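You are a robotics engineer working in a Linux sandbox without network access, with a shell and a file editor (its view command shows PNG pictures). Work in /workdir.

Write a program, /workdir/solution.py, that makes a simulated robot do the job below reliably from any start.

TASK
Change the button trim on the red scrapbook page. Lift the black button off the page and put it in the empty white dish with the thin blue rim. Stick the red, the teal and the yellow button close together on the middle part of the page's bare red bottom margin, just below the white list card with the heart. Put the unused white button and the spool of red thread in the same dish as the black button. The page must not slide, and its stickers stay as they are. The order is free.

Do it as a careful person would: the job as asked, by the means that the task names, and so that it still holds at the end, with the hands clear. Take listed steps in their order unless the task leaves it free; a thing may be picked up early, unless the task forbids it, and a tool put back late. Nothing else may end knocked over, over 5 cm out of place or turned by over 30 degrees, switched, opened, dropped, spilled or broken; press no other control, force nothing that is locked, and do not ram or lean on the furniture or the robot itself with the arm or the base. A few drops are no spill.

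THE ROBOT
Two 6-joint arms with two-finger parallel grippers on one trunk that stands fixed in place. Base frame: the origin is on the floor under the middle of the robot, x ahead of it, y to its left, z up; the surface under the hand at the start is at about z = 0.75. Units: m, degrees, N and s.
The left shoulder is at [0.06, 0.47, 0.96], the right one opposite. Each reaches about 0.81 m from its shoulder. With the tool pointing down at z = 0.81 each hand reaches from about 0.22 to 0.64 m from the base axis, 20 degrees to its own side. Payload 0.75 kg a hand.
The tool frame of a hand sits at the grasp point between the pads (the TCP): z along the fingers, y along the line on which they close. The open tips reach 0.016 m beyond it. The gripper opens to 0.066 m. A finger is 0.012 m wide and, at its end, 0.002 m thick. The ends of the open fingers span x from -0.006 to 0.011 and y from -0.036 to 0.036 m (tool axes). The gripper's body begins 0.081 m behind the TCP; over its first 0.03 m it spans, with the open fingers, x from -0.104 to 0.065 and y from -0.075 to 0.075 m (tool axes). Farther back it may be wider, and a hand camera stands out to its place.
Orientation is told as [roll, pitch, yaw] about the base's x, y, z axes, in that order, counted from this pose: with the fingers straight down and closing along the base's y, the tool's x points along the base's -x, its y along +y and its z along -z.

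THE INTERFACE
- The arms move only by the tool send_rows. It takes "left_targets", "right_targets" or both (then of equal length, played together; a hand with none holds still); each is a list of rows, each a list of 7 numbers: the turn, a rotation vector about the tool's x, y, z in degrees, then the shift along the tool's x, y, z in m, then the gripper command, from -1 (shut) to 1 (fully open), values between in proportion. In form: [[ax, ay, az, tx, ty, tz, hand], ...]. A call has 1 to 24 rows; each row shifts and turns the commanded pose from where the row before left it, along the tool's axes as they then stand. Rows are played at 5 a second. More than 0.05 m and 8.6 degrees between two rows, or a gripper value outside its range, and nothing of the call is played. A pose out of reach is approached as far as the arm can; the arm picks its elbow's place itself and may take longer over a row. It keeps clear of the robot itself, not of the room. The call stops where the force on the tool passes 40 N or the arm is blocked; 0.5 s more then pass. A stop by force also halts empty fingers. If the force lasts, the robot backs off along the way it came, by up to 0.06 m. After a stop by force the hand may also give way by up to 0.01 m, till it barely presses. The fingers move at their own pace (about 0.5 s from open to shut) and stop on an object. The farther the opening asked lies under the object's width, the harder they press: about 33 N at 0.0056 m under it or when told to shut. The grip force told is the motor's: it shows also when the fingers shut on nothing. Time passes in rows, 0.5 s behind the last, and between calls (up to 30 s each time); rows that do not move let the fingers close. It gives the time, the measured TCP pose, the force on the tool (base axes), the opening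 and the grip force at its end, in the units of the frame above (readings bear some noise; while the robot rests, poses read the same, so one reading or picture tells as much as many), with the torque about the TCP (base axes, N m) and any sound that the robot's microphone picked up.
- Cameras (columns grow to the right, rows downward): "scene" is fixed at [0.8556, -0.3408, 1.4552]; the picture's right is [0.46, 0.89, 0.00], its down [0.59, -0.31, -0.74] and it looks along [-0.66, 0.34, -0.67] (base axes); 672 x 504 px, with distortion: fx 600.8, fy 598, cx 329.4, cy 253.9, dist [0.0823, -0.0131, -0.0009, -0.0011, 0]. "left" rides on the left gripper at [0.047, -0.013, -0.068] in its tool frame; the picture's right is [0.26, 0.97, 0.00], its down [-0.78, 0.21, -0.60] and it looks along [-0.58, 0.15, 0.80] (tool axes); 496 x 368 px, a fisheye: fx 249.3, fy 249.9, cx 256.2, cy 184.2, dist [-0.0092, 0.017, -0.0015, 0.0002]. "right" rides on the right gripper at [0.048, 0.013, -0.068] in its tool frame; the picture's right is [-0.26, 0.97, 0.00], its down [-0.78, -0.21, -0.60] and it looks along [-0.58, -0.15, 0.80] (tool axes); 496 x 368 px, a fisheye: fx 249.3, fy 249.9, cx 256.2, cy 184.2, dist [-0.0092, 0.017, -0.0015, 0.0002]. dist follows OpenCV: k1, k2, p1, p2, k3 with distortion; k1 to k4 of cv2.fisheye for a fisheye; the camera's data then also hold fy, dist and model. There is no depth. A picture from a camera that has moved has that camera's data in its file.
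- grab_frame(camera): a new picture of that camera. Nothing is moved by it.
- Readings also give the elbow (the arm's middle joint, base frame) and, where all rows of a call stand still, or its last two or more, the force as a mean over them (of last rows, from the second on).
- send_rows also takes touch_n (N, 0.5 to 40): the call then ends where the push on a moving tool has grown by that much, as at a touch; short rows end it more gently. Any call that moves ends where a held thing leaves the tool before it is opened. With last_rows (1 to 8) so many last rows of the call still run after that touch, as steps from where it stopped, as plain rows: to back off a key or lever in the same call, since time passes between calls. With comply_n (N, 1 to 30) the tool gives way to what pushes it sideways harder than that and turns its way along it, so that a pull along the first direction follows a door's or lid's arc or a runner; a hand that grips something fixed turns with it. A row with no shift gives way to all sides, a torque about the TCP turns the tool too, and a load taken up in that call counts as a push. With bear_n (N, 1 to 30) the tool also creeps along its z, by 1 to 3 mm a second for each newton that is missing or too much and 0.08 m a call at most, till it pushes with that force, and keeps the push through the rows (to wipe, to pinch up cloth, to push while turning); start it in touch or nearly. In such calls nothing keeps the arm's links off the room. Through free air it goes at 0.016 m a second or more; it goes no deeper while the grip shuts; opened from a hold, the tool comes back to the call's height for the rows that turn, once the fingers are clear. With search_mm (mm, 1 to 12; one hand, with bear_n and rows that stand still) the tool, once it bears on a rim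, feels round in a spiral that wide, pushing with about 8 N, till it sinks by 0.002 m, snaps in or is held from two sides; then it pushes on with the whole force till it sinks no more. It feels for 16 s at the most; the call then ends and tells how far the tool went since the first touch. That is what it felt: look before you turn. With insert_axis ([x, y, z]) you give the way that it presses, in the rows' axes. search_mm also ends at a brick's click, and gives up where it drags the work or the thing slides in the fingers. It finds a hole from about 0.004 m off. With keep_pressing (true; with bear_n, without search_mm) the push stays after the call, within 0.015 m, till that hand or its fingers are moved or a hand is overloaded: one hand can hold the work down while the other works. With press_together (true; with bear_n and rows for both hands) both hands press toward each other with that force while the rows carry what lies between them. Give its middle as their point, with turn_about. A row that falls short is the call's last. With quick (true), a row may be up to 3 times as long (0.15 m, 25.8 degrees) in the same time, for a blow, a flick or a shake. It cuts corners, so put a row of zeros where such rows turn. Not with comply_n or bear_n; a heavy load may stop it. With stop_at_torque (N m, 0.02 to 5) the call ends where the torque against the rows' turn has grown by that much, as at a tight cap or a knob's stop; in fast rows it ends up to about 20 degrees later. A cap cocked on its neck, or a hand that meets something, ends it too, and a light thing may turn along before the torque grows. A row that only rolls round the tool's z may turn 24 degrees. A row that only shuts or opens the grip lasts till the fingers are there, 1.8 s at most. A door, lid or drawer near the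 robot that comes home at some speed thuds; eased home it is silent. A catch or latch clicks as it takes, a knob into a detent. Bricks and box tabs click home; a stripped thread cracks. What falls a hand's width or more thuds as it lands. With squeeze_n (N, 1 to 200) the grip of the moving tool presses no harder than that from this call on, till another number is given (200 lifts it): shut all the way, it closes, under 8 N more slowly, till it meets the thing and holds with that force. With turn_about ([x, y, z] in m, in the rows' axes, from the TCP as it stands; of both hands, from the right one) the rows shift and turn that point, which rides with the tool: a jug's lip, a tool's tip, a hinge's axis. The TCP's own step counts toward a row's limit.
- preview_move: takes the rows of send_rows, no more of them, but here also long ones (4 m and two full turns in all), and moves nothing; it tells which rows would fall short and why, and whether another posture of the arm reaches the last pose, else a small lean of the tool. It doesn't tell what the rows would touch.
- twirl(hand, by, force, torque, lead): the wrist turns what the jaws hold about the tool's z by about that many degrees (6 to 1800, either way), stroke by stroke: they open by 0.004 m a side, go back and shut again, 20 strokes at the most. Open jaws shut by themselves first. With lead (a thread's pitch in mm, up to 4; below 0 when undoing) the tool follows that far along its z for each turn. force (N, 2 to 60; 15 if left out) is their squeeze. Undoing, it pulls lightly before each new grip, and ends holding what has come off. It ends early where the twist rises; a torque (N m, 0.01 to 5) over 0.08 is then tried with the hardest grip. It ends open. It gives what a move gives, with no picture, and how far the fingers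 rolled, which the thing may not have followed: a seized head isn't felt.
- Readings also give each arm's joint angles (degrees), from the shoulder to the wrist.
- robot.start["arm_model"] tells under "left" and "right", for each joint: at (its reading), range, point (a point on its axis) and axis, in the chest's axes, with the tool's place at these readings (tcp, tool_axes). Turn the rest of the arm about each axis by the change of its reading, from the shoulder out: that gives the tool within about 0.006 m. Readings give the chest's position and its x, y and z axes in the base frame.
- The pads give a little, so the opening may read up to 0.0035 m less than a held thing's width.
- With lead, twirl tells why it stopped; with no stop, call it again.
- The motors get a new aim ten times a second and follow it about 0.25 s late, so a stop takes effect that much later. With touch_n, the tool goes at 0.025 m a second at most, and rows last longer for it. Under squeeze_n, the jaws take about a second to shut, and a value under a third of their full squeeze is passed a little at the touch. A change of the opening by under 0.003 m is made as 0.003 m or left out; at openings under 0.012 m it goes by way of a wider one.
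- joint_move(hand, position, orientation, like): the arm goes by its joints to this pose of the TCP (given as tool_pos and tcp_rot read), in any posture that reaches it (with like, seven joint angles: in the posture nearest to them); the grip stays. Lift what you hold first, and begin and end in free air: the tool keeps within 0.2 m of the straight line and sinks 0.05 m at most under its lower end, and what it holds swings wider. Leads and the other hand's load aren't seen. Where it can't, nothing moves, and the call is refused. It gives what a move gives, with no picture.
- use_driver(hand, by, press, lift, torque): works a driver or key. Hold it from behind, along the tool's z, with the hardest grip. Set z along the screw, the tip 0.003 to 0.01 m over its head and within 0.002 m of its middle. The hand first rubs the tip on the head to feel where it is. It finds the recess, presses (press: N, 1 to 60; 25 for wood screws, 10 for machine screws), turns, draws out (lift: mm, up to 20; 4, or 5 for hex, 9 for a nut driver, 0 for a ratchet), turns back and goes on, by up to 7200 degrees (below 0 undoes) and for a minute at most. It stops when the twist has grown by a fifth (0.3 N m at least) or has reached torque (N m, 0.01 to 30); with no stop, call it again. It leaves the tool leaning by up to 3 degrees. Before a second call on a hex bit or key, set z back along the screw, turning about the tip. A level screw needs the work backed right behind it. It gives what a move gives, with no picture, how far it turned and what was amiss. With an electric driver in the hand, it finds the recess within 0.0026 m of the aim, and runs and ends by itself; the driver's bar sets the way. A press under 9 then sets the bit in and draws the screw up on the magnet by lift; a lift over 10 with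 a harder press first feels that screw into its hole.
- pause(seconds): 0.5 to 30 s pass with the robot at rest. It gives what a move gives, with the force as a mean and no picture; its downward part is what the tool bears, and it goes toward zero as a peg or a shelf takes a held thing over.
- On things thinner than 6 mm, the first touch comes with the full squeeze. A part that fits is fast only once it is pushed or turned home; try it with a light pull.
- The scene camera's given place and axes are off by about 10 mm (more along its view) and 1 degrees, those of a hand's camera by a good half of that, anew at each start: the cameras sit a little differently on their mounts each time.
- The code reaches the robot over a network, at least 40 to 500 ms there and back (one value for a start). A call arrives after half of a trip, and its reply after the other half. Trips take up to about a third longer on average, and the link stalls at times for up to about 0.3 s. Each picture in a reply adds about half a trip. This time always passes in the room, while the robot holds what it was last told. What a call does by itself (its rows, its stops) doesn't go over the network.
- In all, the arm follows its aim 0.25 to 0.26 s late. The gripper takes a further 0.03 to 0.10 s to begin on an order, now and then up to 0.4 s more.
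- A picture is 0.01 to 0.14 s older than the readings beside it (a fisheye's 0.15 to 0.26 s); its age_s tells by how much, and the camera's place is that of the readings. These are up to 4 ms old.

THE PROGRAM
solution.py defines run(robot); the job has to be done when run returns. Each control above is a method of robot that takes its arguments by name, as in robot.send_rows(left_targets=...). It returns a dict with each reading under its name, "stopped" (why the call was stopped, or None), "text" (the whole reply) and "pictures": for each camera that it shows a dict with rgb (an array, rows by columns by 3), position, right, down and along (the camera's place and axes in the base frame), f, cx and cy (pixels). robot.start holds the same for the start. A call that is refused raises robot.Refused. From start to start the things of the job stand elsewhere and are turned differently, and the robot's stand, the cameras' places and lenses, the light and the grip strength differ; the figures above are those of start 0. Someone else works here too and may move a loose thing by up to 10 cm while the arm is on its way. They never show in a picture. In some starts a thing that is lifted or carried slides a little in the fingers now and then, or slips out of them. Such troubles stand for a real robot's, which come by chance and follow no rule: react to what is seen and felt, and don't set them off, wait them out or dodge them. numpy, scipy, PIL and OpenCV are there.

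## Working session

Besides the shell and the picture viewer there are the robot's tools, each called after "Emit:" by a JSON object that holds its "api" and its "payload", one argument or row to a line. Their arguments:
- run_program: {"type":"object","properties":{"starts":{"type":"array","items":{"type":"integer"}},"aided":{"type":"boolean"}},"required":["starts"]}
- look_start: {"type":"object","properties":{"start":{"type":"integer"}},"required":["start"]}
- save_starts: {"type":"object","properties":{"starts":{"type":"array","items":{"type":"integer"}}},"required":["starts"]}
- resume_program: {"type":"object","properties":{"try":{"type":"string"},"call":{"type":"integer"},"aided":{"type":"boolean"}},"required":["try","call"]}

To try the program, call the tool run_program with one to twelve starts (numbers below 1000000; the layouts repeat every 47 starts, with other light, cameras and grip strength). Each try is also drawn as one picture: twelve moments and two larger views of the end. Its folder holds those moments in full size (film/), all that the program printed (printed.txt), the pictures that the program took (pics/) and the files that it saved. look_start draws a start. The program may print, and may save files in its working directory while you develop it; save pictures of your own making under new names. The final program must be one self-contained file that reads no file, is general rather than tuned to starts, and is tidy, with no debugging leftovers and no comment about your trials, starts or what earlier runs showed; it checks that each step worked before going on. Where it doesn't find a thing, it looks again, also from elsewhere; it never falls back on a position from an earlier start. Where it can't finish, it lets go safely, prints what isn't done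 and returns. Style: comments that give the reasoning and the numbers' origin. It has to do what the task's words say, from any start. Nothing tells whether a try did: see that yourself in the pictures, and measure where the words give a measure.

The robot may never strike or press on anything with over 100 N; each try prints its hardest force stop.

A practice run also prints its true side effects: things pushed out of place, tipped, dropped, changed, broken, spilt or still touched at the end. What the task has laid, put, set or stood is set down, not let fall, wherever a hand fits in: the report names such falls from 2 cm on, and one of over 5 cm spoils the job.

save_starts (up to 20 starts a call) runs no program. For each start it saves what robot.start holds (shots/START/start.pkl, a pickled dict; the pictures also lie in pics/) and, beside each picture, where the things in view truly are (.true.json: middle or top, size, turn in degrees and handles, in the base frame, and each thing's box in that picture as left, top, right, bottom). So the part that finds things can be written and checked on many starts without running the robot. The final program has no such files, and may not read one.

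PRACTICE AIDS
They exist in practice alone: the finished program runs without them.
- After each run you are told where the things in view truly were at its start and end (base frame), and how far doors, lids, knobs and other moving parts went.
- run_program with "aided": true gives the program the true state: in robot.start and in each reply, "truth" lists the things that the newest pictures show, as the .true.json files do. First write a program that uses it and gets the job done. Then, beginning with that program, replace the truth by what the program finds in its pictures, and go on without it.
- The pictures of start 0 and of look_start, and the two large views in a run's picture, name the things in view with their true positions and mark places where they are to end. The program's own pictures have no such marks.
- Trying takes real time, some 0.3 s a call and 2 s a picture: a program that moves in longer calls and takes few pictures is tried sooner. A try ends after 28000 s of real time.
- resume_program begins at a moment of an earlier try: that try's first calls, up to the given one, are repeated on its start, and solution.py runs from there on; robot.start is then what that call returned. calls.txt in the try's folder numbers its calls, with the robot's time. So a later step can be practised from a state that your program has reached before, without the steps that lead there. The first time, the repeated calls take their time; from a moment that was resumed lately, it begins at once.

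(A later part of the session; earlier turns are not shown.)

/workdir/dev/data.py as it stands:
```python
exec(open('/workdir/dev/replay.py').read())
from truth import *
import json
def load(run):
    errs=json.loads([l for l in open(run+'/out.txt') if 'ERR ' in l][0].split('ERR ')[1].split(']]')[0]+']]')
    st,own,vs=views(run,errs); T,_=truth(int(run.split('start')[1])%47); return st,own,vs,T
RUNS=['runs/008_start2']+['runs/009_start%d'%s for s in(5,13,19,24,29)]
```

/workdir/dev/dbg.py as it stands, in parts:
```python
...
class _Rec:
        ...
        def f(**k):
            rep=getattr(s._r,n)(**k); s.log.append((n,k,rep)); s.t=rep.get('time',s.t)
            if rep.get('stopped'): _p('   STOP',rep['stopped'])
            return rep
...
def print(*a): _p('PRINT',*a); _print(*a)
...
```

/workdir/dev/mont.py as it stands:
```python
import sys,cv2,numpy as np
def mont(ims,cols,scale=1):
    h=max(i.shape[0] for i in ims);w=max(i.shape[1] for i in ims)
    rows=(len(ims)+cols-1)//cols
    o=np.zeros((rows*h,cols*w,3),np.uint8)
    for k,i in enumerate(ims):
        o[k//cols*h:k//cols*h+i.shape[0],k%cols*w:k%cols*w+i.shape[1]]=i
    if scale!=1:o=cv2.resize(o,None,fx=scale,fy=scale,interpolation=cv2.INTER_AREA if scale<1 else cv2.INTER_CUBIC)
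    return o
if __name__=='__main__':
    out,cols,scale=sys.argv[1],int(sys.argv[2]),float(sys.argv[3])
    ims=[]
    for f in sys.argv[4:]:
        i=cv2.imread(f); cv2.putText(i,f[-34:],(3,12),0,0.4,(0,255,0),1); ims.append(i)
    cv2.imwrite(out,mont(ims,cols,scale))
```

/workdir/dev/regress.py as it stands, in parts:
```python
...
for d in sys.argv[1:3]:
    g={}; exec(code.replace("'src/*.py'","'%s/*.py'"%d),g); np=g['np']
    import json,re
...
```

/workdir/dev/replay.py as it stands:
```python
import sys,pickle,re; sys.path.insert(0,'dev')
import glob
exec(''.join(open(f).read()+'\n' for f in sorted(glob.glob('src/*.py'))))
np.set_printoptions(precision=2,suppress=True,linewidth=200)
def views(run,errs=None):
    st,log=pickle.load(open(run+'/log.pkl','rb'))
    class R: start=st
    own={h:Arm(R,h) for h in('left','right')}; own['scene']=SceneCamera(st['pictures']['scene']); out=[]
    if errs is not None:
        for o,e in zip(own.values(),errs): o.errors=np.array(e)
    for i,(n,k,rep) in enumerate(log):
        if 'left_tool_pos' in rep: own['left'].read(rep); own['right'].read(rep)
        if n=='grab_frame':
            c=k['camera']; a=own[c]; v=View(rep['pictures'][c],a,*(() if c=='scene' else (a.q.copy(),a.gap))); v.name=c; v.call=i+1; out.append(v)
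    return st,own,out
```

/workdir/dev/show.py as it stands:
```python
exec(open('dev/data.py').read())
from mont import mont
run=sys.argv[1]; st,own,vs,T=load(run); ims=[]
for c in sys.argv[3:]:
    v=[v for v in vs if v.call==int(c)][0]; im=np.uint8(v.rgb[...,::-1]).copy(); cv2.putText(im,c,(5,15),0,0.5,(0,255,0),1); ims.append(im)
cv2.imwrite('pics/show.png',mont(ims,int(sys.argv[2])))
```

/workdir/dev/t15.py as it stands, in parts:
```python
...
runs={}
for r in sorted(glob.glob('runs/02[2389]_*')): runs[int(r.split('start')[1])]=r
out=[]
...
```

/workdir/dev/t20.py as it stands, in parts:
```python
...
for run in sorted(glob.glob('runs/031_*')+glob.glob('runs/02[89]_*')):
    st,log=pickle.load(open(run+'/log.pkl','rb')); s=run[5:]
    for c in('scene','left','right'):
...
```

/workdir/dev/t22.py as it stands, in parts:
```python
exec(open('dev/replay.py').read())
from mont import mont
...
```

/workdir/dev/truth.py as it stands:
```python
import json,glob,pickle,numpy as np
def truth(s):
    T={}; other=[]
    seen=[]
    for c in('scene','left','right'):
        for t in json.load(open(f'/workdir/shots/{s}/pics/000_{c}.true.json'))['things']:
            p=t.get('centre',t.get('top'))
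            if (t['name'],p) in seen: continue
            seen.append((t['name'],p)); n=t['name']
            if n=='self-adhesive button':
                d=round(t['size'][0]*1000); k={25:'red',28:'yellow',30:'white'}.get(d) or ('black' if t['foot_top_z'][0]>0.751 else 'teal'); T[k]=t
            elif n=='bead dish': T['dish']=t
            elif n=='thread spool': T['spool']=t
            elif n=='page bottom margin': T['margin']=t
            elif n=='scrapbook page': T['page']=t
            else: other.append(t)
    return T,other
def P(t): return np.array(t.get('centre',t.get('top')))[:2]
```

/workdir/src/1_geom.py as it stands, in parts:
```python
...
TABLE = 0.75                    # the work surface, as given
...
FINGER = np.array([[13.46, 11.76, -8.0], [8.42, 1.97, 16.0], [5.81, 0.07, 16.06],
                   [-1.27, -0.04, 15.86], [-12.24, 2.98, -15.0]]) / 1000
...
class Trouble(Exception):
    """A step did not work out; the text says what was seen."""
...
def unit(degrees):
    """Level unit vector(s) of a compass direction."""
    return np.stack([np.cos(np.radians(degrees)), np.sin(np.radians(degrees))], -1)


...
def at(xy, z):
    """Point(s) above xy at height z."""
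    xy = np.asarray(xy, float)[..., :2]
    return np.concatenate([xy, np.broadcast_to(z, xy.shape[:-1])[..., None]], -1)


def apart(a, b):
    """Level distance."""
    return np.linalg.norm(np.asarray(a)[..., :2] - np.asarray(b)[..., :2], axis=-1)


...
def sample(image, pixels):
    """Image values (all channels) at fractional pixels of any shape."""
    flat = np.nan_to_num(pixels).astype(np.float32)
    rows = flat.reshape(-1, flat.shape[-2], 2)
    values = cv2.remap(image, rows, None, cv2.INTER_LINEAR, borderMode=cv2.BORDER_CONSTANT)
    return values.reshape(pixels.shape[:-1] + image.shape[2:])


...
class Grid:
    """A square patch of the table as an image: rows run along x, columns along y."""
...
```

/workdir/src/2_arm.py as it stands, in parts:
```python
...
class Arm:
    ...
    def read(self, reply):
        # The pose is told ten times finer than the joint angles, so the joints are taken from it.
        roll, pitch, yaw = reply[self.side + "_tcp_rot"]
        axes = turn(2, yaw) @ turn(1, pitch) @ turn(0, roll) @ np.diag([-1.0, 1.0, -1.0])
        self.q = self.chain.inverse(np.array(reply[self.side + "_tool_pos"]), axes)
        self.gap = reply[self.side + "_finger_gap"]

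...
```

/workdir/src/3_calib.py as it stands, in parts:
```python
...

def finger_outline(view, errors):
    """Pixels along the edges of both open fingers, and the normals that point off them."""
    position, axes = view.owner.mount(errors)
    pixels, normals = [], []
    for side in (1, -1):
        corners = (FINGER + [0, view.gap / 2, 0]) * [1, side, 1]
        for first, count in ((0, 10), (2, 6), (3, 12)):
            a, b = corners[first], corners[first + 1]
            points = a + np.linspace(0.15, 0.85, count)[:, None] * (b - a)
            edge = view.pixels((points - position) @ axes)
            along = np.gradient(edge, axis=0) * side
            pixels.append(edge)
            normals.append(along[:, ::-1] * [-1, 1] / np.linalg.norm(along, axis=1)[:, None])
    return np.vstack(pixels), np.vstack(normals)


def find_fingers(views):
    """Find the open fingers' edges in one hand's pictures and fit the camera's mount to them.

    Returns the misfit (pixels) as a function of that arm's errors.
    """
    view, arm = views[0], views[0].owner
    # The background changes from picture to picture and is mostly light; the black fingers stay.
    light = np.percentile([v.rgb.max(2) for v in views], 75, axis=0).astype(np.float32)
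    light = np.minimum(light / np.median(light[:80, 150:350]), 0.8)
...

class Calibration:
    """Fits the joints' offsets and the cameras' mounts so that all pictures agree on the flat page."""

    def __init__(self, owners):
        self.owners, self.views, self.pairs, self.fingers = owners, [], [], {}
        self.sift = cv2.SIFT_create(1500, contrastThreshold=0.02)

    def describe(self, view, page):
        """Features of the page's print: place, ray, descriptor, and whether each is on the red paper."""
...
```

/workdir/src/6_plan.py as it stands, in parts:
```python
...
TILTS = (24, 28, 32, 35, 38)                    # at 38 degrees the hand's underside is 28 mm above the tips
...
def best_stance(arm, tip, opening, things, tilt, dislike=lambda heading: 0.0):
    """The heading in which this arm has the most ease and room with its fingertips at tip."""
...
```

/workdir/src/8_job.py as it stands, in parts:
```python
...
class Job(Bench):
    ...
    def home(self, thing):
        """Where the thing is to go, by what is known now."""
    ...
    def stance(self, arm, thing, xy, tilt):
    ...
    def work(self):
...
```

```bash
cd /workdir && grep -v -E "locate (dish|spool)" runs/037_start145/out.txt | cut -c1-330 | head -75
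```

```text
  28    58 ERR [[2.125, 0.543, 0.738, -5.366, -1.512, 4.895, -3.892, -2.015, 6.031, 0.017, 0.165, -0.101], [-1.306, -0.368, -0.284, 4.224, -2.197, -0.186, -9.827, -8.307, 11.201, 0.337, -0.029, -0.747], [9.805, 11.54, 3.397, -0.264, 1.449, -0.102]] links [10, 10, 0]
  28    58   page 0.89 [653. -17.] 265.5
  28    58   locate black button [576.5  26.5] 0.58 n13
  28    58   locate white button [ 409. -219.] 0.72 n13
  28    58   locate red button [325.5 189.5] 0.62 n13
  28    58   locate teal button [434.5 200.5] 0.84 n13
  28    58   locate yellow button [ 418. -112.] 0.88 n13
  28    58 PLAN yellow button right tilt 32 relay None
  30    86   locate yellow button [ 416. -114.] 0.95 n1
  30    86   centre yellow button d[0.2 1.6]
  32    88   centre yellow button d[ 0.  -0.2]
  33    90   aim miss 0.3 h 14.2 q [36. 43. 89. 46. 35. 86.]
  37    96   sink 0.3 tip [ 416.9 -110.5  752.8]
  38    96   centre yellow button d[0.2 0.2]
  39    99   grip 0.0 -> 0.0 tip [ 417.5 -109.6  753.5]
  39    99 PRINT the yellow button is not held: the fingers are 0 mm apart
  43   104   locate yellow button [ 415.5 -113.6] 0.95 n1
  43   104   centre yellow button d[0.6 1. ]
  43   104 PLAN yellow button right tilt 32 relay None
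  45   108   locate yellow button [ 416.1 -114.6] 0.95 n1
  45   108   centre yellow button d[0.8 1.6]
  47   110   centre yellow button d[ 0.2 -0.2]
  50   114   aim miss 0.3 h 13.5 q [33. 35. 72. 35. 59. 68.]
  52   118   sink -0.2 tip [ 415.6 -114.2  752.3]
  53   118   centre yellow button d[-0.2  0.2]
  54   120   grip 0.0 -> 0.0 tip [ 416.2 -114.2  753. ]
  54   120 PRINT the yellow button is not held: the fingers are 0 mm apart
  58   127   locate yellow button [ 412.2 -114.2] 0.95 n1
  58   127   centre yellow button d[-0.4  0. ]
  58   127 PLAN yellow button right tilt 32 relay None
  60   132   locate yellow button [ 413.8 -116.2] 0.95 n1
  60   132   centre yellow button d[0.  0.8]
  62   134   centre yellow button d[0. 0.]
  63   136   aim miss 0.3 h 13.7 q [35. 26. 54. 25. 80. 54.]
  68   143   sink 0.0 tip [ 416.1 -113.8  752.5]
  69   143   centre yellow button d[0. 0.]
  73   149   centre yellow button d[-0.4  0. ]
  75   153   aim miss 0.6 h 10.8 q [35. 26. 54. 25. 79. 54.]
  77   156   sink -0.3 tip [ 414.7 -117.6  752.2]
  78   156   centre yellow button d[0.2 0.2]
  82   162   centre yellow button d[ 0.2 -0.2]
  84   166   aim miss 0.8 h 15.2 q [34. 26. 54. 26. 80. 54.]
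  86   170   sink -0.5 tip [ 413.  -117.3  752. ]
  87   170   centre yellow button d[0.  0.2]
  88   173   grip 0.0 -> 0.0 tip [ 412.8 -117.4  752.7]
  88   173 PRINT the yellow button is not held: the fingers are 0 mm apart
  92   181   locate yellow button [ 410.8 -115.4] 0.95 n1
  92   181   centre yellow button d[1.2 1. ]
  92   181 PLAN yellow button right tilt 32 relay None
  96   196   locate yellow button [ 412.  -114.4] 0.95 n1
  96   196   centre yellow button d[1.4 1.2]
  98   198   centre yellow button d[-0.2  0.2]
 100   201   aim miss 0.7 h 13.0 q [ 56.  44.  91. -56.  32. -87.]
 104   207   sink -0.0 tip [ 414.2 -113.5  752.5]
 105   207   centre yellow button d[0.  0.2]
 106   209   grip 0.0 -> 0.0 tip [ 414.6 -113.5  752.6]
 106   209 PRINT the yellow button is not held: the fingers are 0 mm apart
 112   227   locate yellow button [ 410.6 -115.5] 0.95 n1
 112   227   centre yellow button d[1.4 1. ]
 112   227 PLAN yellow button right tilt 32 relay None
 115   239   locate yellow button [ 414.  -112.5] 0.95 n1
 115   239   centre yellow button d[ 1.2 -0.2]
 117   241   centre yellow button d[0.6 0. ]
 119   245   aim miss 0.5 h 12.2 q [ 58.  27.  56. -34.  77. -56.]
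 122   249   sink 0.1 tip [ 415.2 -113.8  752.6]
 123   249   centre yellow button d[-0.4  0.2]
 124   252   grip 0.0 -> 0.0 tip [ 415.3 -113.8  752.6]
 124   252 PRINT the yellow button is not held: the fingers are 0 mm apart
 130   268   locate yellow button [ 411.3 -113.8] 0.95 n1
 130   268   centre yellow button d[ 0.4 -0.4]
 130   268 PLAN yellow button right tilt 32 relay None
 134   281   locate yellow button [ 413.7 -114.2] 0.95 n1
 134   281   centre yellow button d[0.8 1.6]
 136   284   centre yellow button d[-0.2  0. ]
 139   288   aim miss 0.6 h 10.3 q [ 59.  36.  75. -44.  56. -70.]
```

```bash
cd /workdir && ls runs/037_start197/film; python - <<'E'
import cv2
im=cv2.imread('runs/037_start197/film.png'); print(im.shape); h=im.shape[0]; cv2.imwrite('pics/show.png',im[int(h*0.55):])
E
```

```text
00_0s.png
01_20s.png
02_55s.png
03_113s.png
04_146s.png
05_185s.png
06_247s.png
07_307s.png
08_381s.png
09_404s.png
10_473s.png
11_562s.png
(1000, 1280, 3)
```

View /workdir/pics/show.png

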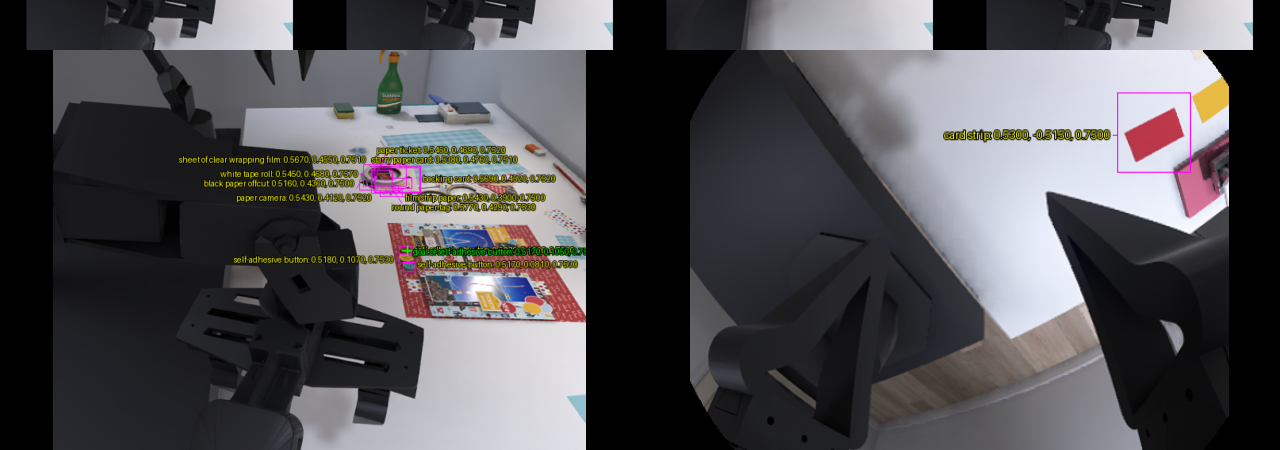

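```bash
cd /workdir && grep -E "press|STUCK|TOOK|PLAN|PRINT" runs/037_start145/out.txt | sed -n '14,70p' | cut -c1-120; cat > dev/t23.py <<'E'
exec(open('dev/data.py').read())
from mont import mont
ims=[]
st,own,vs,T=load('runs/037_start145')
for side in ('right','left'):
    V=[v for v in vs if v.name==side and v.call<=28]
    light=np.percentile([v.rgb.max(2) for v in V],75,axis=0); im=cv2.cvtColor(np.uint8(255*(light/255)**0.6),cv2.COLOR_GRAY2BGR); im=cv2.resize(im,None,fx=1.5,fy=1.5)
    e,n=finger_outline(V[0],own[side].errors)
    for p in e: cv2.circle(im,tuple(np.round((p+0.5)*1.5-0.5).astype(int)),1,(0,255,0),-1)
    ims.append(im)
for c in (38,53):
    v=[v for v in vs if v.call==c][0]; im=cv2.resize(np.uint8(255*(v.rgb[...,::-1]/255)**0.6),None,fx=1.5,fy=1.5); e,n=finger_outline(v,own['right'].errors)
    for p in e: cv2.circle(im,tuple(np.round((p+0.5)*1.5-0.5).astype(int)),1,(0,255,0),-1)
    ims.append(im)
cv2.imwrite('pics/show.png',mont(ims,2))
st,own,vs,T=load('runs/037_start197'); cv2.imwrite('pics/show2.png',mont([np.uint8(v.rgb[...,::-1]) for v in vs if v.name!='scene'][-4:-1],3))
E
python dev/t23.py
```

```text
 165   338 TOOK red button hold [-0.   0.   1.9]
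 185   368   press dz -1.2 tip [526.1  36.2 754.6]
 189   374 STUCK red button at [526.9  36.4] uv [ -44. -130.]
 189   374 PLAN teal button left tilt 35 relay None
 191   378 PRINT the teal button has been moved
 195   385 PLAN teal button left tilt 35 relay None
 209   403 TOOK teal button hold [-1.6 -0.   0.5]
 229   443   press dz -5.5 tip [523.1 -21.7 750.3]
 234   449 PRINT the press did not come down on the teal button
 246   483   press dz -5.4 tip [525.1 -22.  750.4]
 249   488 PRINT the press did not come down on the teal button
 262   530   press dz -1.2 tip [521.4 -22.8 754.6]
 268   538 STUCK teal button at [522.8 -22.5] uv [  15.9 -129.2]
 268   538 PLAN black button left tilt 35 relay None
 316   619 TOOK black button hold [ 0.4 -0.   2.9]
 329   646 PLAN white button right tilt 32 relay None
 345   675 TOOK white button hold [0.1 0.  1.7]
 357   691 PLAN spool right tilt 32 relay None
 373   716 TOOK spool hold [-12.4  -1.5  14.2]
 391   744 PLAN yellow button right tilt 35 relay None
 403   762 PRINT the right hand was stopped in row 2 (right hand): the held thing left the tool; the commanded pose is n
 407   768 PLAN yellow button left tilt 35 relay None
 411   782 PRINT the yellow button is not where it seemed to be
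 417   797 PLAN yellow button right tilt 35 relay None
 427   815 PRINT the yellow button is not held: the fingers are 0 mm apart
 432   822 PLAN yellow button right tilt 35 relay None
 452   856 PRINT the yellow button is not held: the fingers are 0 mm apart
 456   864 PLAN yellow button right tilt 35 relay None
 469   893 PRINT the yellow button is not held: the fingers are 0 mm apart
 475   911 PLAN yellow button right tilt 35 relay None
 488   930 PRINT the yellow button is not held: the fingers are 0 mm apart
 496   942 PLAN yellow button right tilt 35 relay None
 511   974 TOOK yellow button hold [-2.   0.  -0.1]
 533  1022 PRINT the yellow button is not where it seemed to be
 543  1050   press dz -5.8 tip [522.3   7.2 750. ]
 548  1056 PRINT the press did not come down on the yellow button
 557  1074   press dz -4.5 tip [521.5   3.6 751.3]
 560  1079 PRINT the press did not come down on the yellow button
 569  1104   press dz -1.4 tip [522.6   4.6 754.4]
 574  1110 STUCK yellow button at [522.2   4.3] uv [ -12.9 -132.3]
 583  1130 PRINT The job is done.
```

View /workdir/pics/show.png

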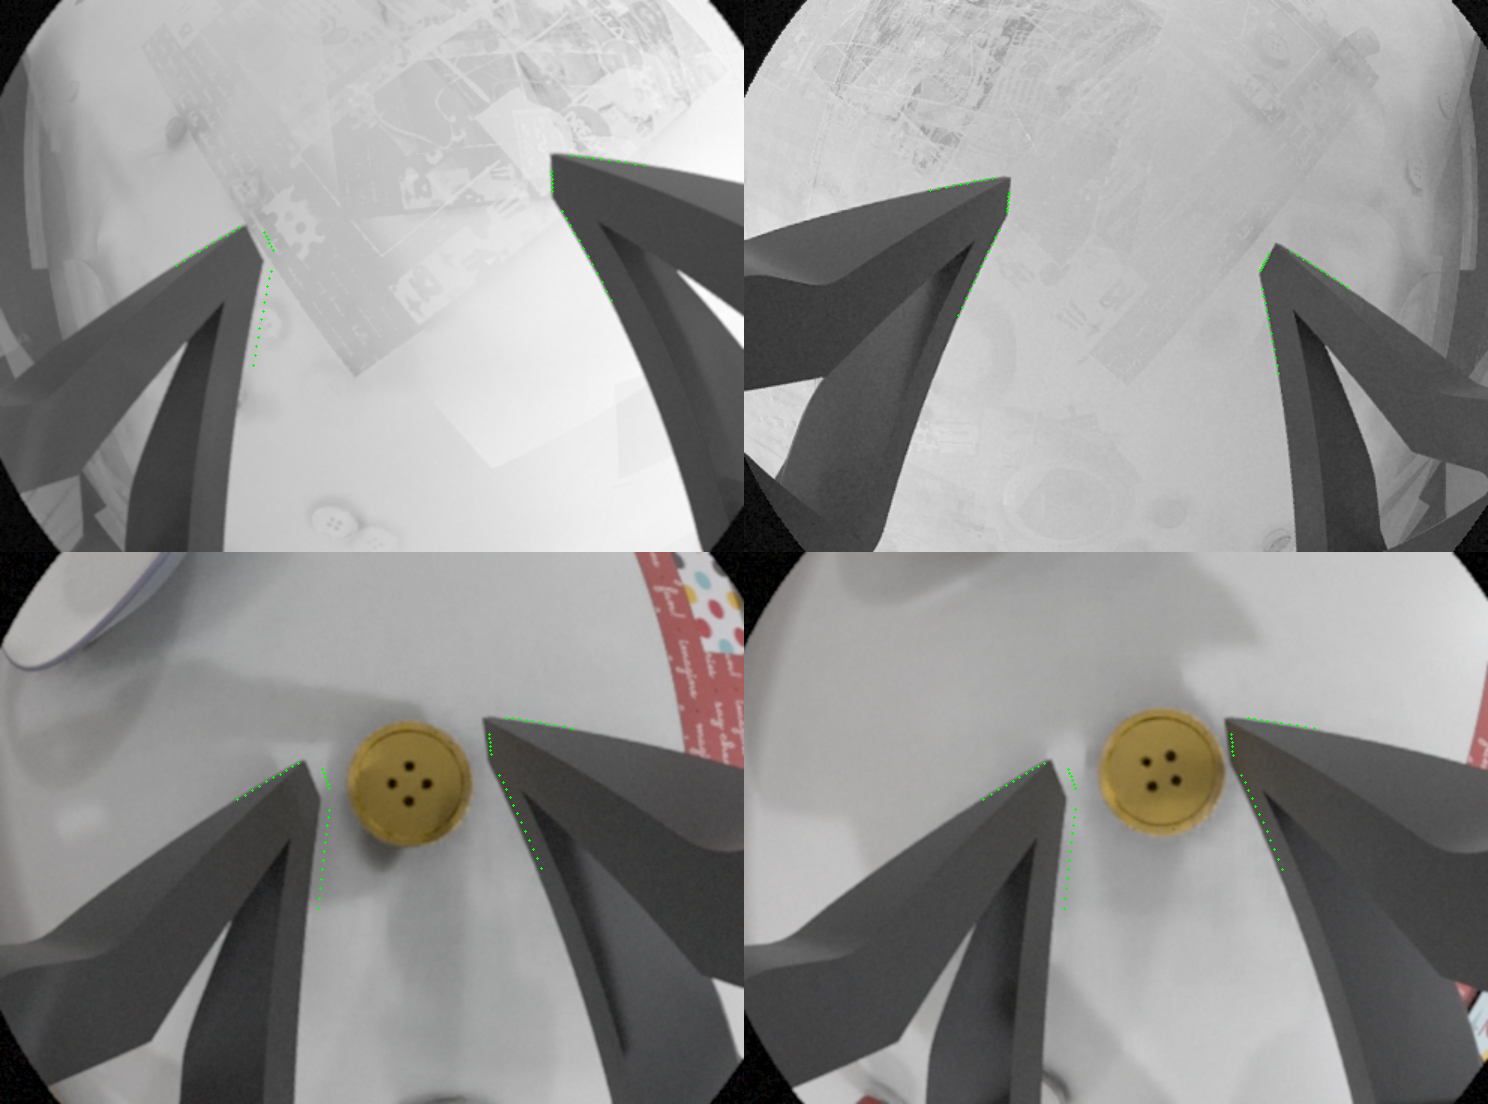

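View /workdir/pics/show2.png

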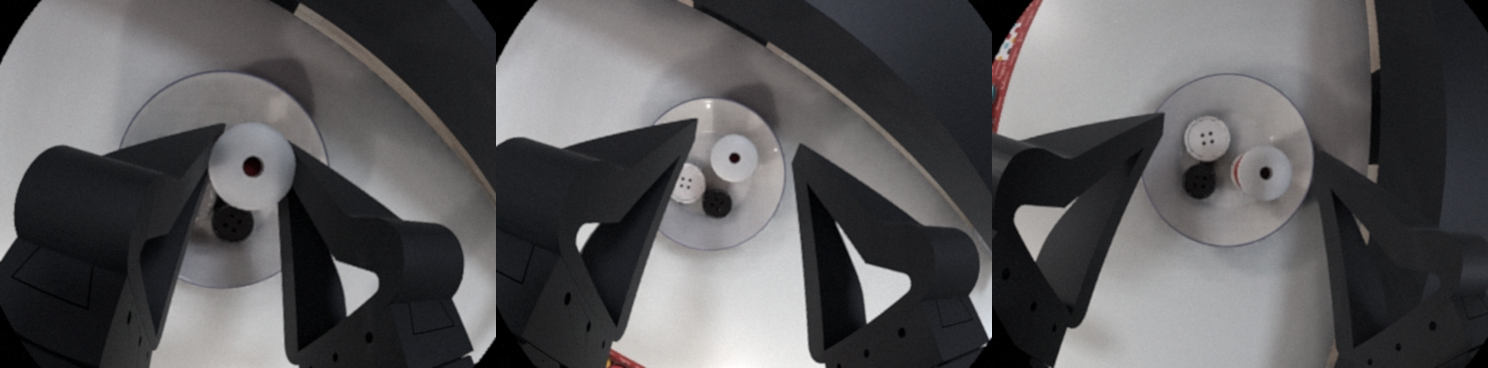

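```bash
cd /workdir && cp -r src src_bak6 && python - <<'E'
p='src/3_calib.py'; s=open(p).read()
old=s[s.index("def finger_outline("):s.index("class Calibration:")]
new='''def finger_outline(view, errors, shifts=0.0):
    """Pixels along the edges of both open fingers, and the normals that point off them.

    With an array of shifts for the camera, there is one outline for each.
    """
    position, axes = view.owner.mount(errors)
    pixels, normals = [], []
    for side in (1, -1):
        corners = (FINGER + [0, view.gap / 2, 0]) * [1, side, 1]
        for first, count in ((0, 10), (2, 6), (3, 12)):
            a, b = corners[first], corners[first + 1]
            points = a + np.linspace(0.15, 0.85, count)[:, None] * (b - a)
            edge = view.pixels((points - position - shifts) @ axes)
            along = np.gradient(edge, axis=-2) * side
            pixels.append(edge)
            normals.append(along[..., ::-1] * [-1, 1] / np.linalg.norm(along, axis=-1)[..., None])
    return np.concatenate(pixels, -2), np.concatenate(normals, -2)


def find_fingers(views):
    """Find the open fingers' edges in one hand's pictures and fit the camera's mount to them.

    Returns the misfit (pixels) as a function of that arm's errors.
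    """
    view, arm = views[0], views[0].owner
    # The background changes from picture to picture and is mostly light; the black fingers stay.
    light = np.percentile([v.rgb.max(2) for v in views], 75, axis=0).astype(np.float32)
    light = np.minimum(light / np.median(light[:80, 150:350]), 0.8)
    blurred = cv2.GaussianBlur(light, (0, 0), 1.5)
    # First a plain search, to four times the mount's given error; a millimetre is 3 pixels at the fingertips.
    best = []
    for depth in range(-24, 25, 2):
        shifts = at(Grid((0, 0), 20, 1).xy.reshape(-1, 2), depth)
        edge, normals = finger_outline(view, arm.errors, shifts[:, None] / 1000)
        step = (sample(blurred, edge + 3 * normals) - sample(blurred, edge - 3 * normals)).mean(1)
        best.append((step.max(), shifts[step.argmax()]))
    contrast, shift = max(best, key=lambda entry: entry[0])
    if contrast < 0.15:
        raise Trouble(f"the {arm.side} camera does not show its fingers")

    def with_mount(mount):
        return np.r_[arm.errors[:6], mount]

    mount, sharp = np.r_[shift, 0, 0, 0], cv2.GaussianBlur(light, (0, 0), 0.7)
    for width in (6, 4, 3, 2):
        edge, normals = finger_outline(view, with_mount(mount))
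        offsets = np.arange(-width, width + 0.01, 0.1)
        across = edge[:, None] + offsets[:, None] * normals[:, None]
        step = sample(sharp, across + 0.7 * normals[:, None]) - sample(sharp, across - 0.7 * normals[:, None])
        found = edge + offsets[step.argmax(1)][:, None] * normals

        def misfit(errors, found=found, normals=normals):
            return ((finger_outline(view, errors)[0] - found) * normals).sum(1)

        mount = least_squares(lambda m: np.r_[misfit(with_mount(m)) / 0.5, m / arm.SPREAD[6:]], mount, loss="soft_l1").x
    arm.errors = with_mount(mount)
    return misfit


'''
open(p,'w').write(s.replace(old,new))
E
cat > dev/t24.py <<'E'
import sys,glob,warnings,time; warnings.simplefilter('ignore'); sys.path.insert(0,'dev')
code=open('dev/replay.py').read(); G=[]
for d in ('src_bak6','src'):
    g={}; exec(code.replace("'src/*.py'","'%s/*.py'"%d),g); G.append(g)
np=g['np']; runs={}
for r in sorted(glob.glob('runs/02[2389]_*')+glob.glob('runs/03*')): runs[int(r.split('start')[1])]=r
for s,run in sorted(runs.items())[int(sys.argv[1])::2]:
    n=int([l for l in open(run+'/out.txt') if 'ERR ' in l][0].split()[0]); res={'left':'','right':''}
    for g in G:
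        st,own,vs=g['views'](run)
        for side in res:
            V=[v for v in vs if v.name==side and v.call<=n]; t=time.time(); f=g['find_fingers'](V); e=own[side].errors
            res[side]+=' | %s rms %.2f'%(np.round(e[6:9],1),np.sqrt((f(e)**2).mean()))
    print(s,'L',res['left'],'R',res['right'],'%.1fs'%(time.time()-t),flush=True)
E
(timeout 560 python dev/t24.py 0 > /tmp/a0.txt 2>&1 &  timeout 560 python dev/t24.py 1 > /tmp/a1.txt 2>&1; wait); sort -n /tmp/a0.txt /tmp/a1.txt | tr -s ' '
```

```text
3 L | [ 7.1 -6.1 7.4] rms 0.16 | [ 7.1 -6.1 7.3] rms 0.18 R | [-9.6 -7.6 7.4] rms 0.17 | [-9.6 -7.6 7.4] rms 0.20 0.5s
7 L | [ 1.4 1.4 -6.6] rms 0.17 | [ 1.4 1.3 -6.5] rms 0.20 R | [-3. 3.2 9.2] rms 0.17 | [-3.1 3.3 9.2] rms 0.16 0.5s
9 L | [0.4 3.3 2.5] rms 0.18 | [0.4 3.3 2.4] rms 0.20 R | [ 0.7 1.6 -1. ] rms 0.19 | [ 0.7 1.5 -1. ] rms 0.21 0.4s
11 L | [-2.8 5.7 0.6] rms 0.18 | [-2.8 5.7 0.6] rms 0.16 R | [-4.2 -1.4 -0.5] rms 0.15 | [-4.2 -1.3 -0.5] rms 0.16 0.4s
12 L | [ 6.6 1.7 -1.8] rms 0.16 | [ 6.6 1.7 -1.8] rms 0.16 R | [-1.6 6.2 -7.1] rms 0.23 | [-1.6 6.1 -7.1] rms 0.24 0.5s
13 L | [ 3.7 -7.3 -9.2] rms 0.20 | [ 3.7 -7.4 -9.2] rms 0.19 R | [ 0.4 -2.4 -2.9] rms 0.18 | [ 0.4 -2.4 -2.9] rms 0.16 0.5s
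14 L | [-1.9 0.1 3.2] rms 0.16 | [-2. 0.1 3.2] rms 0.16 R | [ 1.5 -7.1 4.6] rms 0.23 | [ 1.6 -7.2 4.5] rms 0.23 0.6s
15 L | [-2.5 1.1 0.6] rms 0.16 | [-2.5 1.1 0.6] rms 0.16 R | [ 9.9 6.7 -5.3] rms 0.16 | [ 9.9 6.5 -5.4] rms 0.17 0.6s
16 L | [ 0.2 7.9 -7.7] rms 0.17 | [ 0.2 7.8 -7.7] rms 0.18 R | [-2.7 -1.7 -4.8] rms 0.18 | [-2.6 -1.8 -4.7] rms 0.18 0.6s
17 L | [ 3.3 4.1 -8. ] rms 0.14 | [ 3.3 4. -8. ] rms 0.14 R | [-0.3 -2. -2. ] rms 0.21 | [-0.2 -2.1 -2. ] rms 0.21 0.6s
18 L | [-3.3 -3.2 -0.5] rms 0.16 | [-3.4 -3.3 -0.5] rms 0.16 R | [ 0.7 -6. 2.2] rms 0.19 | [ 0.7 -6. 2.2] rms 0.18 0.6s
19 L | [-2.5 -1.1 2.5] rms 0.15 | [-2.5 -1.1 2.5] rms 0.14 R | [0.5 0.7 1.7] rms 0.17 | [0.5 0.7 1.7] rms 0.14 0.6s
20 L | [6.7 1. 6.1] rms 0.21 | [6.7 0.9 6.1] rms 0.20 R | [7.1 1.6 8. ] rms 0.17 | [7.1 1.7 8.1] rms 0.15 0.6s
21 L | [-0.7 5.1 6.9] rms 0.20 | [-0.7 5.1 6.9] rms 0.19 R | [ 3.6 4.4 -3.7] rms 0.13 | [ 3.6 4.5 -3.7] rms 0.14 0.5s
22 L | [0.3 1.9 3.7] rms 0.16 | [0.3 2. 3.8] rms 0.16 R | [ 1.9 2.1 -12.1] rms 0.21 | [ 1.9 2.2 -12. ] rms 0.20 0.6s
23 L | [-5. 4.4 4.1] rms 0.18 | [-5. 4.4 4.1] rms 0.18 R | [-11.9 -2.4 4.1] rms 0.19 | [-11.9 -2.5 4. ] rms 0.19 0.5s
24 L | [-1.3 0.1 6.1] rms 0.19 | [-1.3 0.3 6.1] rms 0.19 R | [-0.8 -1.7 -9.3] rms 0.16 | [-0.8 -1.6 -9.3] rms 0.14 0.6s
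25 L | [ 3.1 -0.6 -0.9] rms 0.20 | [ 3.1 -0.6 -0.9] rms 0.20 R | [-9.2 0.1 7.2] rms 0.13 | [-9.1 0.1 7.2] rms 0.14 0.5s
26 L | [ 3.9 -3.3 -5.1] rms 0.14 | [ 3.9 -3.3 -5.1] rms 0.14 R | [ 3.3 4.9 -2.2] rms 0.17 | [ 3.2 5. -2.2] rms 0.16 0.5s
27 L | [-0. 5.7 5.5] rms 0.19 | [-0. 5.9 5.5] rms 0.16 R | [-2.8 5.4 8. ] rms 0.14 | [-2.7 5.3 8. ] rms 0.15 0.6s
28 L | [ 7.9 1.3 -9.5] rms 0.16 | [ 7.9 1.3 -9.5] rms 0.16 R | [ 2.4 -2.3 -0.8] rms 0.17 | [ 2.5 -2.5 -0.8] rms 0.19 0.5s
29 L | [-0.8 -0.6 -2.8] rms 0.20 | [-0.8 -0.8 -2.8] rms 0.21 R | [ 1.8 -0.5 3.2] rms 0.17 | [ 1.7 -0.4 3.2] rms 0.18 0.6s
30 L | [4.5 1.7 6. ] rms 0.18 | [4.4 1.7 6. ] rms 0.19 R | [-5.8 0. -3.4] rms 0.16 | [-5.9 0.1 -3.5] rms 0.16 0.6s
31 L | [2. 1.1 4.9] rms 0.15 | [2. 1.2 4.9] rms 0.16 R | [-6.7 -4.1 15.6] rms 0.32 | [-6.7 -4.8 17.4] rms 0.13 0.5s
32 L | [ 4.4 -3.4 -8.9] rms 0.21 | [ 4.5 -3.1 -8.9] rms 0.21 R | [-4. 0.1 -5.3] rms 0.14 | [-4. -0.1 -5.4] rms 0.15 0.5s
33 L | [ 8.8 -1. -5.3] rms 0.26 | [ 8.8 -0.9 -5.4] rms 0.23 R | [-0.6 1.7 8.1] rms 0.14 | [-0.7 1.7 8. ] rms 0.14 0.5s
34 L | [2.8 2.1 6. ] rms 0.22 | [2.8 2. 6. ] rms 0.23 R | [ 1.1 -4.7 1. ] rms 0.20 | [ 1. -4.8 1. ] rms 0.20 0.5s
35 L | [-5.9 8. 0.5] rms 0.23 | [-5.9 8.1 0.6] rms 0.24 R | [ 2.7 3.7 -2.7] rms 0.21 | [ 2.6 3.7 -2.8] rms 0.22 0.6s
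36 L | [ -1.5 -7.2 -10.4] rms 0.16 | [ -1.5 -7.2 -10.3] rms 0.16 R | [-2.2 -1.5 9.4] rms 0.16 | [-2.2 -1.6 9.3] rms 0.15 0.5s
62 L | [-6.2 -2.4 9.2] rms 0.16 | [-6.2 -2.3 9.2] rms 0.16 R | [-1.5 0.8 -4.3] rms 0.21 | [-1.5 0.7 -4.5] rms 0.20 0.6s
78 L | [-1.2 3.3 5. ] rms 0.24 | [-1.2 3.3 5. ] rms 0.24 R | [-3.7 -3.5 0.2] rms 0.20 | [-3.8 -3.6 0.1] rms 0.21 0.6s
83 L | [ 1. 0.4 -8.8] rms 0.16 | [ 0.9 0.3 -8.8] rms 0.16 R | [ 1.7 7.2 -10.1] rms 0.18 | [ 1.6 7.1 -10.1] rms 0.19 0.5s
119 L | [-3.8 3.5 7.2] rms 0.16 | [-3.7 3.6 7.2] rms 0.16 R | [-4.9 0.9 6. ] rms 0.21 | [-5. 1. 6.] rms 0.21 0.7s
145 L | [-3.7 -1.9 6.3] rms 0.17 | [-3.7 -1.9 6.3] rms 0.16 R | [-9.9 -7.9 10.7] rms 0.75 | [-11.1 -6.9 15.2] rms 0.20 0.6s
160 L | [-1.5 1.7 2.4] rms 0.17 | [-1.5 1.7 2.5] rms 0.15 R | [-5. -1.2 6.4] rms 0.17 | [-5. -1.1 6.4] rms 0.17 0.6s
171 L | [-0.6 -2.1 -5.3] rms 0.14 | [-0.6 -2. -5.3] rms 0.14 R | [-0.7 7.4 -0. ] rms 0.17 | [-0.7 7.4 -0. ] rms 0.18 0.6s
172 L | [-2. -0.4 9.7] rms 0.16 | [-2. -0.2 9.7] rms 0.15 R | [-5.3 0.4 10.7] rms 0.22 | [-5.2 0.4 10.7] rms 0.21 0.6s
197 L | [-0.1 2.2 -6.1] rms 0.21 | [ 0.1 2.3 -6.1] rms 0.24 R | [ 6.8 4.5 -4.2] rms 0.16 | [ 6.8 4.6 -4.2] rms 0.18 0.5s
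208 L | [-3.5 2. -1.6] rms 0.17 | [-3.6 2.1 -1.7] rms 0.16 R | [ 8.7 4.8 -4. ] rms 0.16 | [ 8.8 4.8 -3.9] rms 0.17 0.6s
```

```bash
cd /workdir && for r in runs/037_start119 runs/037_start160 runs/037_start171; do echo $r; grep -B7 -A1 "not held" $r/out.txt | grep -v locate | cut -c1-110; done
```

```text
runs/037_start119
 155   290   centre black button d[-0.1  0.3]
 160   295   aim miss 1.3 h 1.9 q [-46.  16.  36.  27.  43. 128.]
 164   300   sink 0.1 tip [569.1  21.  754.8]
 165   300   centre black button d[-0.1  0.3]
 166   301   grip 0.0 -> 21.8 tip [569.7  19.2 755.9]
 171   307 TOOK black button hold [-2.3 -0.   3.6]
 172   312    STOP stopped in row 20 (left hand): the held thing left the tool; the commanded pose is now the 
 172   312 PRINT the black button is not held: the fingers are 0 mm apart
--
 195   363   centre black button d[ 0.1 -0.1]
 199   367   aim miss 0.5 h 16.2 q [-53.  25.  53.  33.  42. 113.]
 201   371   sink -0.6 tip [496.5  14.3 752.9]
 202   371   centre black button d[ 0.1 -0.1]
 203   373   grip 0.0 -> 22.1 tip [497.5  13.2 753.5]
 205   376 TOOK black button hold [-2.7 -0.   2.1]
 206   381    STOP stopped in row 20 (left hand): the held thing left the tool; the commanded pose is now the 
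 206   381 PRINT the black button is not held: the fingers are 0 mm apart
runs/037_start160
 105   200   centre red button d[-0.1 -0.5]
 107   202   aim miss 0.5 h 11.1 q [ 46.  34.  72.  41.  34. 107.]
 112   209   sink -1.1 tip [399.7  -3.2 751.4]
 113   209   centre red button d[0.1 0.1]
 114   211   grip 0.0 -> 24.0 tip [399.5  -3.  751.4]
 118   216 TOOK red button hold [-1.6 -0.   0.7]
 119   219    STOP stopped in row 10 (right hand): the held thing left the tool; the commanded pose is now the
 119   219 PRINT the red button is not held: the fingers are 1 mm apart
runs/037_start171
 153   312   centre teal button d[-0.1  0.1]
 155   316   aim miss 0.1 h 13.5 q [-17.  62. 129. -63.  30. -41.]
 158   323   sink -0.4 tip [303.8 296.9 752.1]
 159   323   centre teal button d[-0.1 -0.1]
 160   325   grip 0.0 -> 21.8 tip [304.2 297.3 752.3]
 162   328 TOOK teal button hold [-1.  0.  2.]
 163   332    STOP stopped in row 10 (left hand): the held thing left the tool; the commanded pose is now the 
 163   332 PRINT the teal button is not held: the fingers are 0 mm apart
--
 175   351   aim miss 0.4 h 14.5 q [-24.  48. 105. -78.  32. -52.]
 178   357   sink -0.4 tip [418.9 192.3 752.1]
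 180   360   grip 0.0 -> 21.8 tip [418.7 192.5 751.9]
 182   363 TOOK teal button hold [-0.8  0.   1.9]
 183   369    STOP stopped in row 18 (left hand): the held thing left the tool; the commanded pose is now the 
 183   369 PRINT the teal button is not held: the fingers are 0 mm apart
```

```bash
cd /workdir && awk '$1>=183 && $1<=200' runs/037_start171/out.txt | cut -c1-110 | head -30; python dev/show.py runs/037_start171 3 $(awk '$1>=184 && $1<=196 && /locate teal/ {print $1}' runs/037_start171/out.txt | uniq | head -3)
```

```text
 183   369    STOP stopped in row 18 (left hand): the held thing left the tool; the commanded pose is now the 
 183   369 PRINT the teal button is not held: the fingers are 0 mm apart
 187   378   locate teal button [155.7 -24.9] 0.00 n1
 187   378   locate teal button [337.7 111.1] 0.20 n1
 187   378   centre teal button dNone
 189   383   locate teal button [155.7 -24.9] 0.00 n1
 189   383   locate teal button [341.7 109.1] 0.95 n1
 189   383   centre teal button d[ 0.1 -0.1]
 189   383 PRINT no hand has room to reach the teal button and its place
 191   389   locate teal button [340.3 107.5] 0.95 n1
 191   389   centre teal button d[1.7 0.9]
 191   389 PRINT no hand has room to reach the teal button and its place
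 193   393   locate teal button [342.5 106.9] 0.95 n1
 193   393   centre teal button d[-0.3  1.5]
 193   393 PRINT no hand has room to reach the teal button and its place
 197   401   locate teal button [340.7 108.9] 0.95 n1
 197   401   centre teal button d[ 1.3 -0.5]
 197   401 PRINT no hand has room to reach the teal button and its place
 199   405   locate teal button [340.5 108.9] 0.95 n1
 199   405   centre teal button d[ 1.5 -0.5]
 199   405 PLAN black button left tilt 32 relay None
```

View /workdir/pics/show.png

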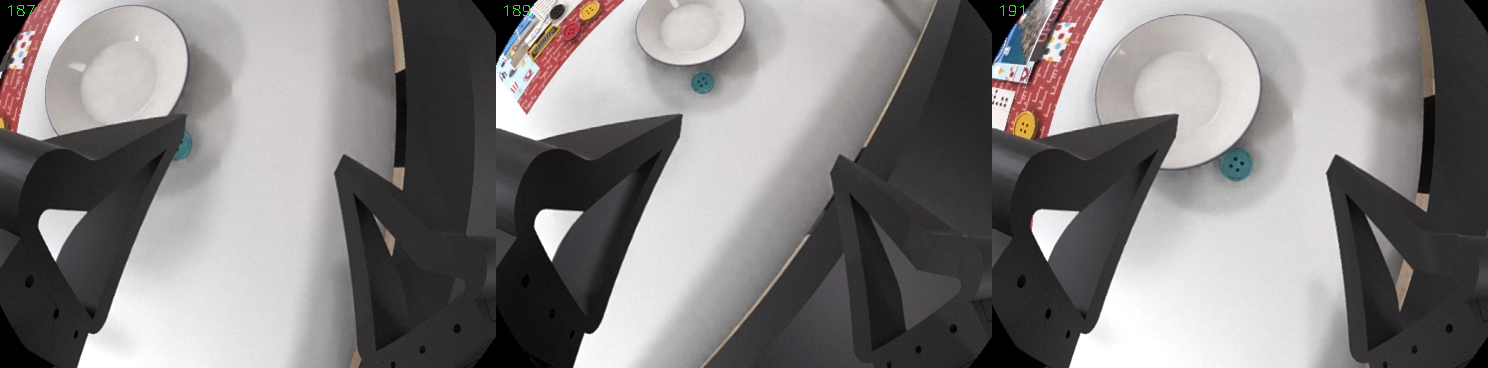

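```bash
cd /workdir && cat > dev/fake.py <<'E'
# replay a logged run through the code that made it, up to a call
import sys,glob,pickle,warnings; warnings.simplefilter('ignore')
class Done(BaseException): pass
class Fake:
    class Refused(Exception): pass
    def __init__(s,run,upto=10**9): s.start,s.log=pickle.load(open(run+'/log.pkl','rb')); s.i=0; s.log=s.log[:upto]
    def __getattr__(s,n):
        def f(**k):
            if s.i>=len(s.log) or s.log[s.i][0]!=n: raise Done()
            s.i+=1; return s.log[s.i-1][2]
        return f
def replay(run,upto,src):
    g={}; exec(''.join(open(f).read()+'\n' for f in sorted(glob.glob(src+'/*.py'))),g)
    R=Fake(run,upto); j=g['Job'](R)
    try: j.work()
    except Done: pass
    print('replayed',R.i); return j,g
E
cat > dev/t25.py <<'E'
exec(open('dev/fake.py').read())
j,g=replay('runs/037_start171',191,'src_bak6'); globals().update(g); np.set_printoptions(precision=3,suppress=True)
print(j.dish.xy,j.teal.xy,apart(j.dish.xy,j.teal.xy))
for arm in j.arms:
    for t in TILTS: print(arm.side,t,j.stance(arm,j.teal,j.teal.xy,t),j.stance(arm,j.teal,j.home(j.teal),t))
E
python dev/t25.py
```

```text
the yellow button has been moved
the teal button is not held: the fingers are 0 mm apart
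the teal button is not held: the fingers are 0 mm apart
no hand has room to reach the teal button and its place
no hand has room to reach the teal button and its place
replayed 191
[0.389 0.067] [0.342 0.108] 0.06266786041882824
left 24 Stance(cost=np.float64(34.27938775510204), heading=np.float64(-124.03507476862129)) Stance(cost=np.float64(0.009165725293577412), heading=np.float64(-80.635890982332))
left 28 Stance(cost=np.float64(34.27938775510204), heading=np.float64(-124.03507476862129)) Stance(cost=np.float64(1.000204081632653), heading=np.float64(-76.635890982332))
left 32 Stance(cost=np.float64(34.27938775510204), heading=np.float64(-124.03507476862129)) Stance(cost=np.float64(1.000204081632653), heading=np.float64(-76.635890982332))
left 35 Stance(cost=np.float64(34.27938775510204), heading=np.float64(-124.03507476862129)) Stance(cost=np.float64(1.000204081632653), heading=np.float64(-76.635890982332))
left 38 Stance(cost=np.float64(34.27938775510204), heading=np.float64(-124.03507476862129)) Stance(cost=np.float64(1.0051020408163265), heading=np.float64(-80.635890982332))
right 24 Stance(cost=np.float64(35.20084468770543), heading=np.float64(76.00746474315972)) Stance(cost=inf, heading=0)
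right 28 Stance(cost=np.float64(34.30364373077664), heading=np.float64(76.00746474315972)) Stance(cost=inf, heading=0)
right 32 Stance(cost=np.float64(34.06468037555319), heading=np.float64(84.00746474315972)) Stance(cost=inf, heading=0)
right 35 Stance(cost=np.float64(34.02968362069543), heading=np.float64(92.00746474315972)) Stance(cost=inf, heading=0)
right 38 Stance(cost=np.float64(34.00760125042573), heading=np.float64(96.00746474315972)) Stance(cost=np.float64(8.093048719582088), heading=np.float64(62.17994844402459))
```

```bash
cd /workdir && cat > dev/t26.py <<'E'
exec(open('dev/fake.py').read())
j,g=replay('runs/037_start171',30,'src_bak6'); globals().update(g); np.set_printoptions(precision=3,suppress=True)
for dish in ((0.39,0.065),(0.28,0.03),(0.33,-0.03),(0.57,-0.02)):
  j.dish.xy=np.array(dish)
  for d in (0.056,0.062,0.068,0.074):
    line=''
    for opening in (0.032,0.062):
        line+='   '
        for a in range(0,360,20):
            tip=at(j.dish.xy+d*unit(a),TABLE+0.0025)
            c=min(best_stance(arm,tip,opening,[j.dish],t).cost for arm in j.arms for t in (24,32,38))
            line+='#' if c>25 else '+' if c>8 else '.'
    print(dish,d,line,flush=True)
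E
timeout 560 python dev/t26.py
```

```text
the yellow button has been moved
replayed 30
(0.39, 0.065) 0.056    ##################   ##..#.#####.#.####
(0.39, 0.065) 0.062    ##################   #+....##....+...##
(0.39, 0.065) 0.068    #+....+#.#......##   .......+..........
(0.39, 0.065) 0.074    ..................   ..................
(0.28, 0.03) 0.056    ##################   ####.###########.#
(0.28, 0.03) 0.062    ##################   ......#######.....
(0.28, 0.03) 0.068    ......#######.....   ..................
(0.28, 0.03) 0.074    ..................   ..................
(0.33, -0.03) 0.056    ##################   ##..#########.#..+
(0.33, -0.03) 0.062    ##################   ##....#######.....
(0.33, -0.03) 0.068    ##....+#####+.....   ..................
(0.33, -0.03) 0.074    ..................   ..................
(0.57, -0.02) 0.056    ##################   #########..#.#####
(0.57, -0.02) 0.062    ##################   #####.........####
(0.57, -0.02) 0.068    #####.........+###   ####+..........###
(0.57, -0.02) 0.074    ####...........###   ####...........###
```

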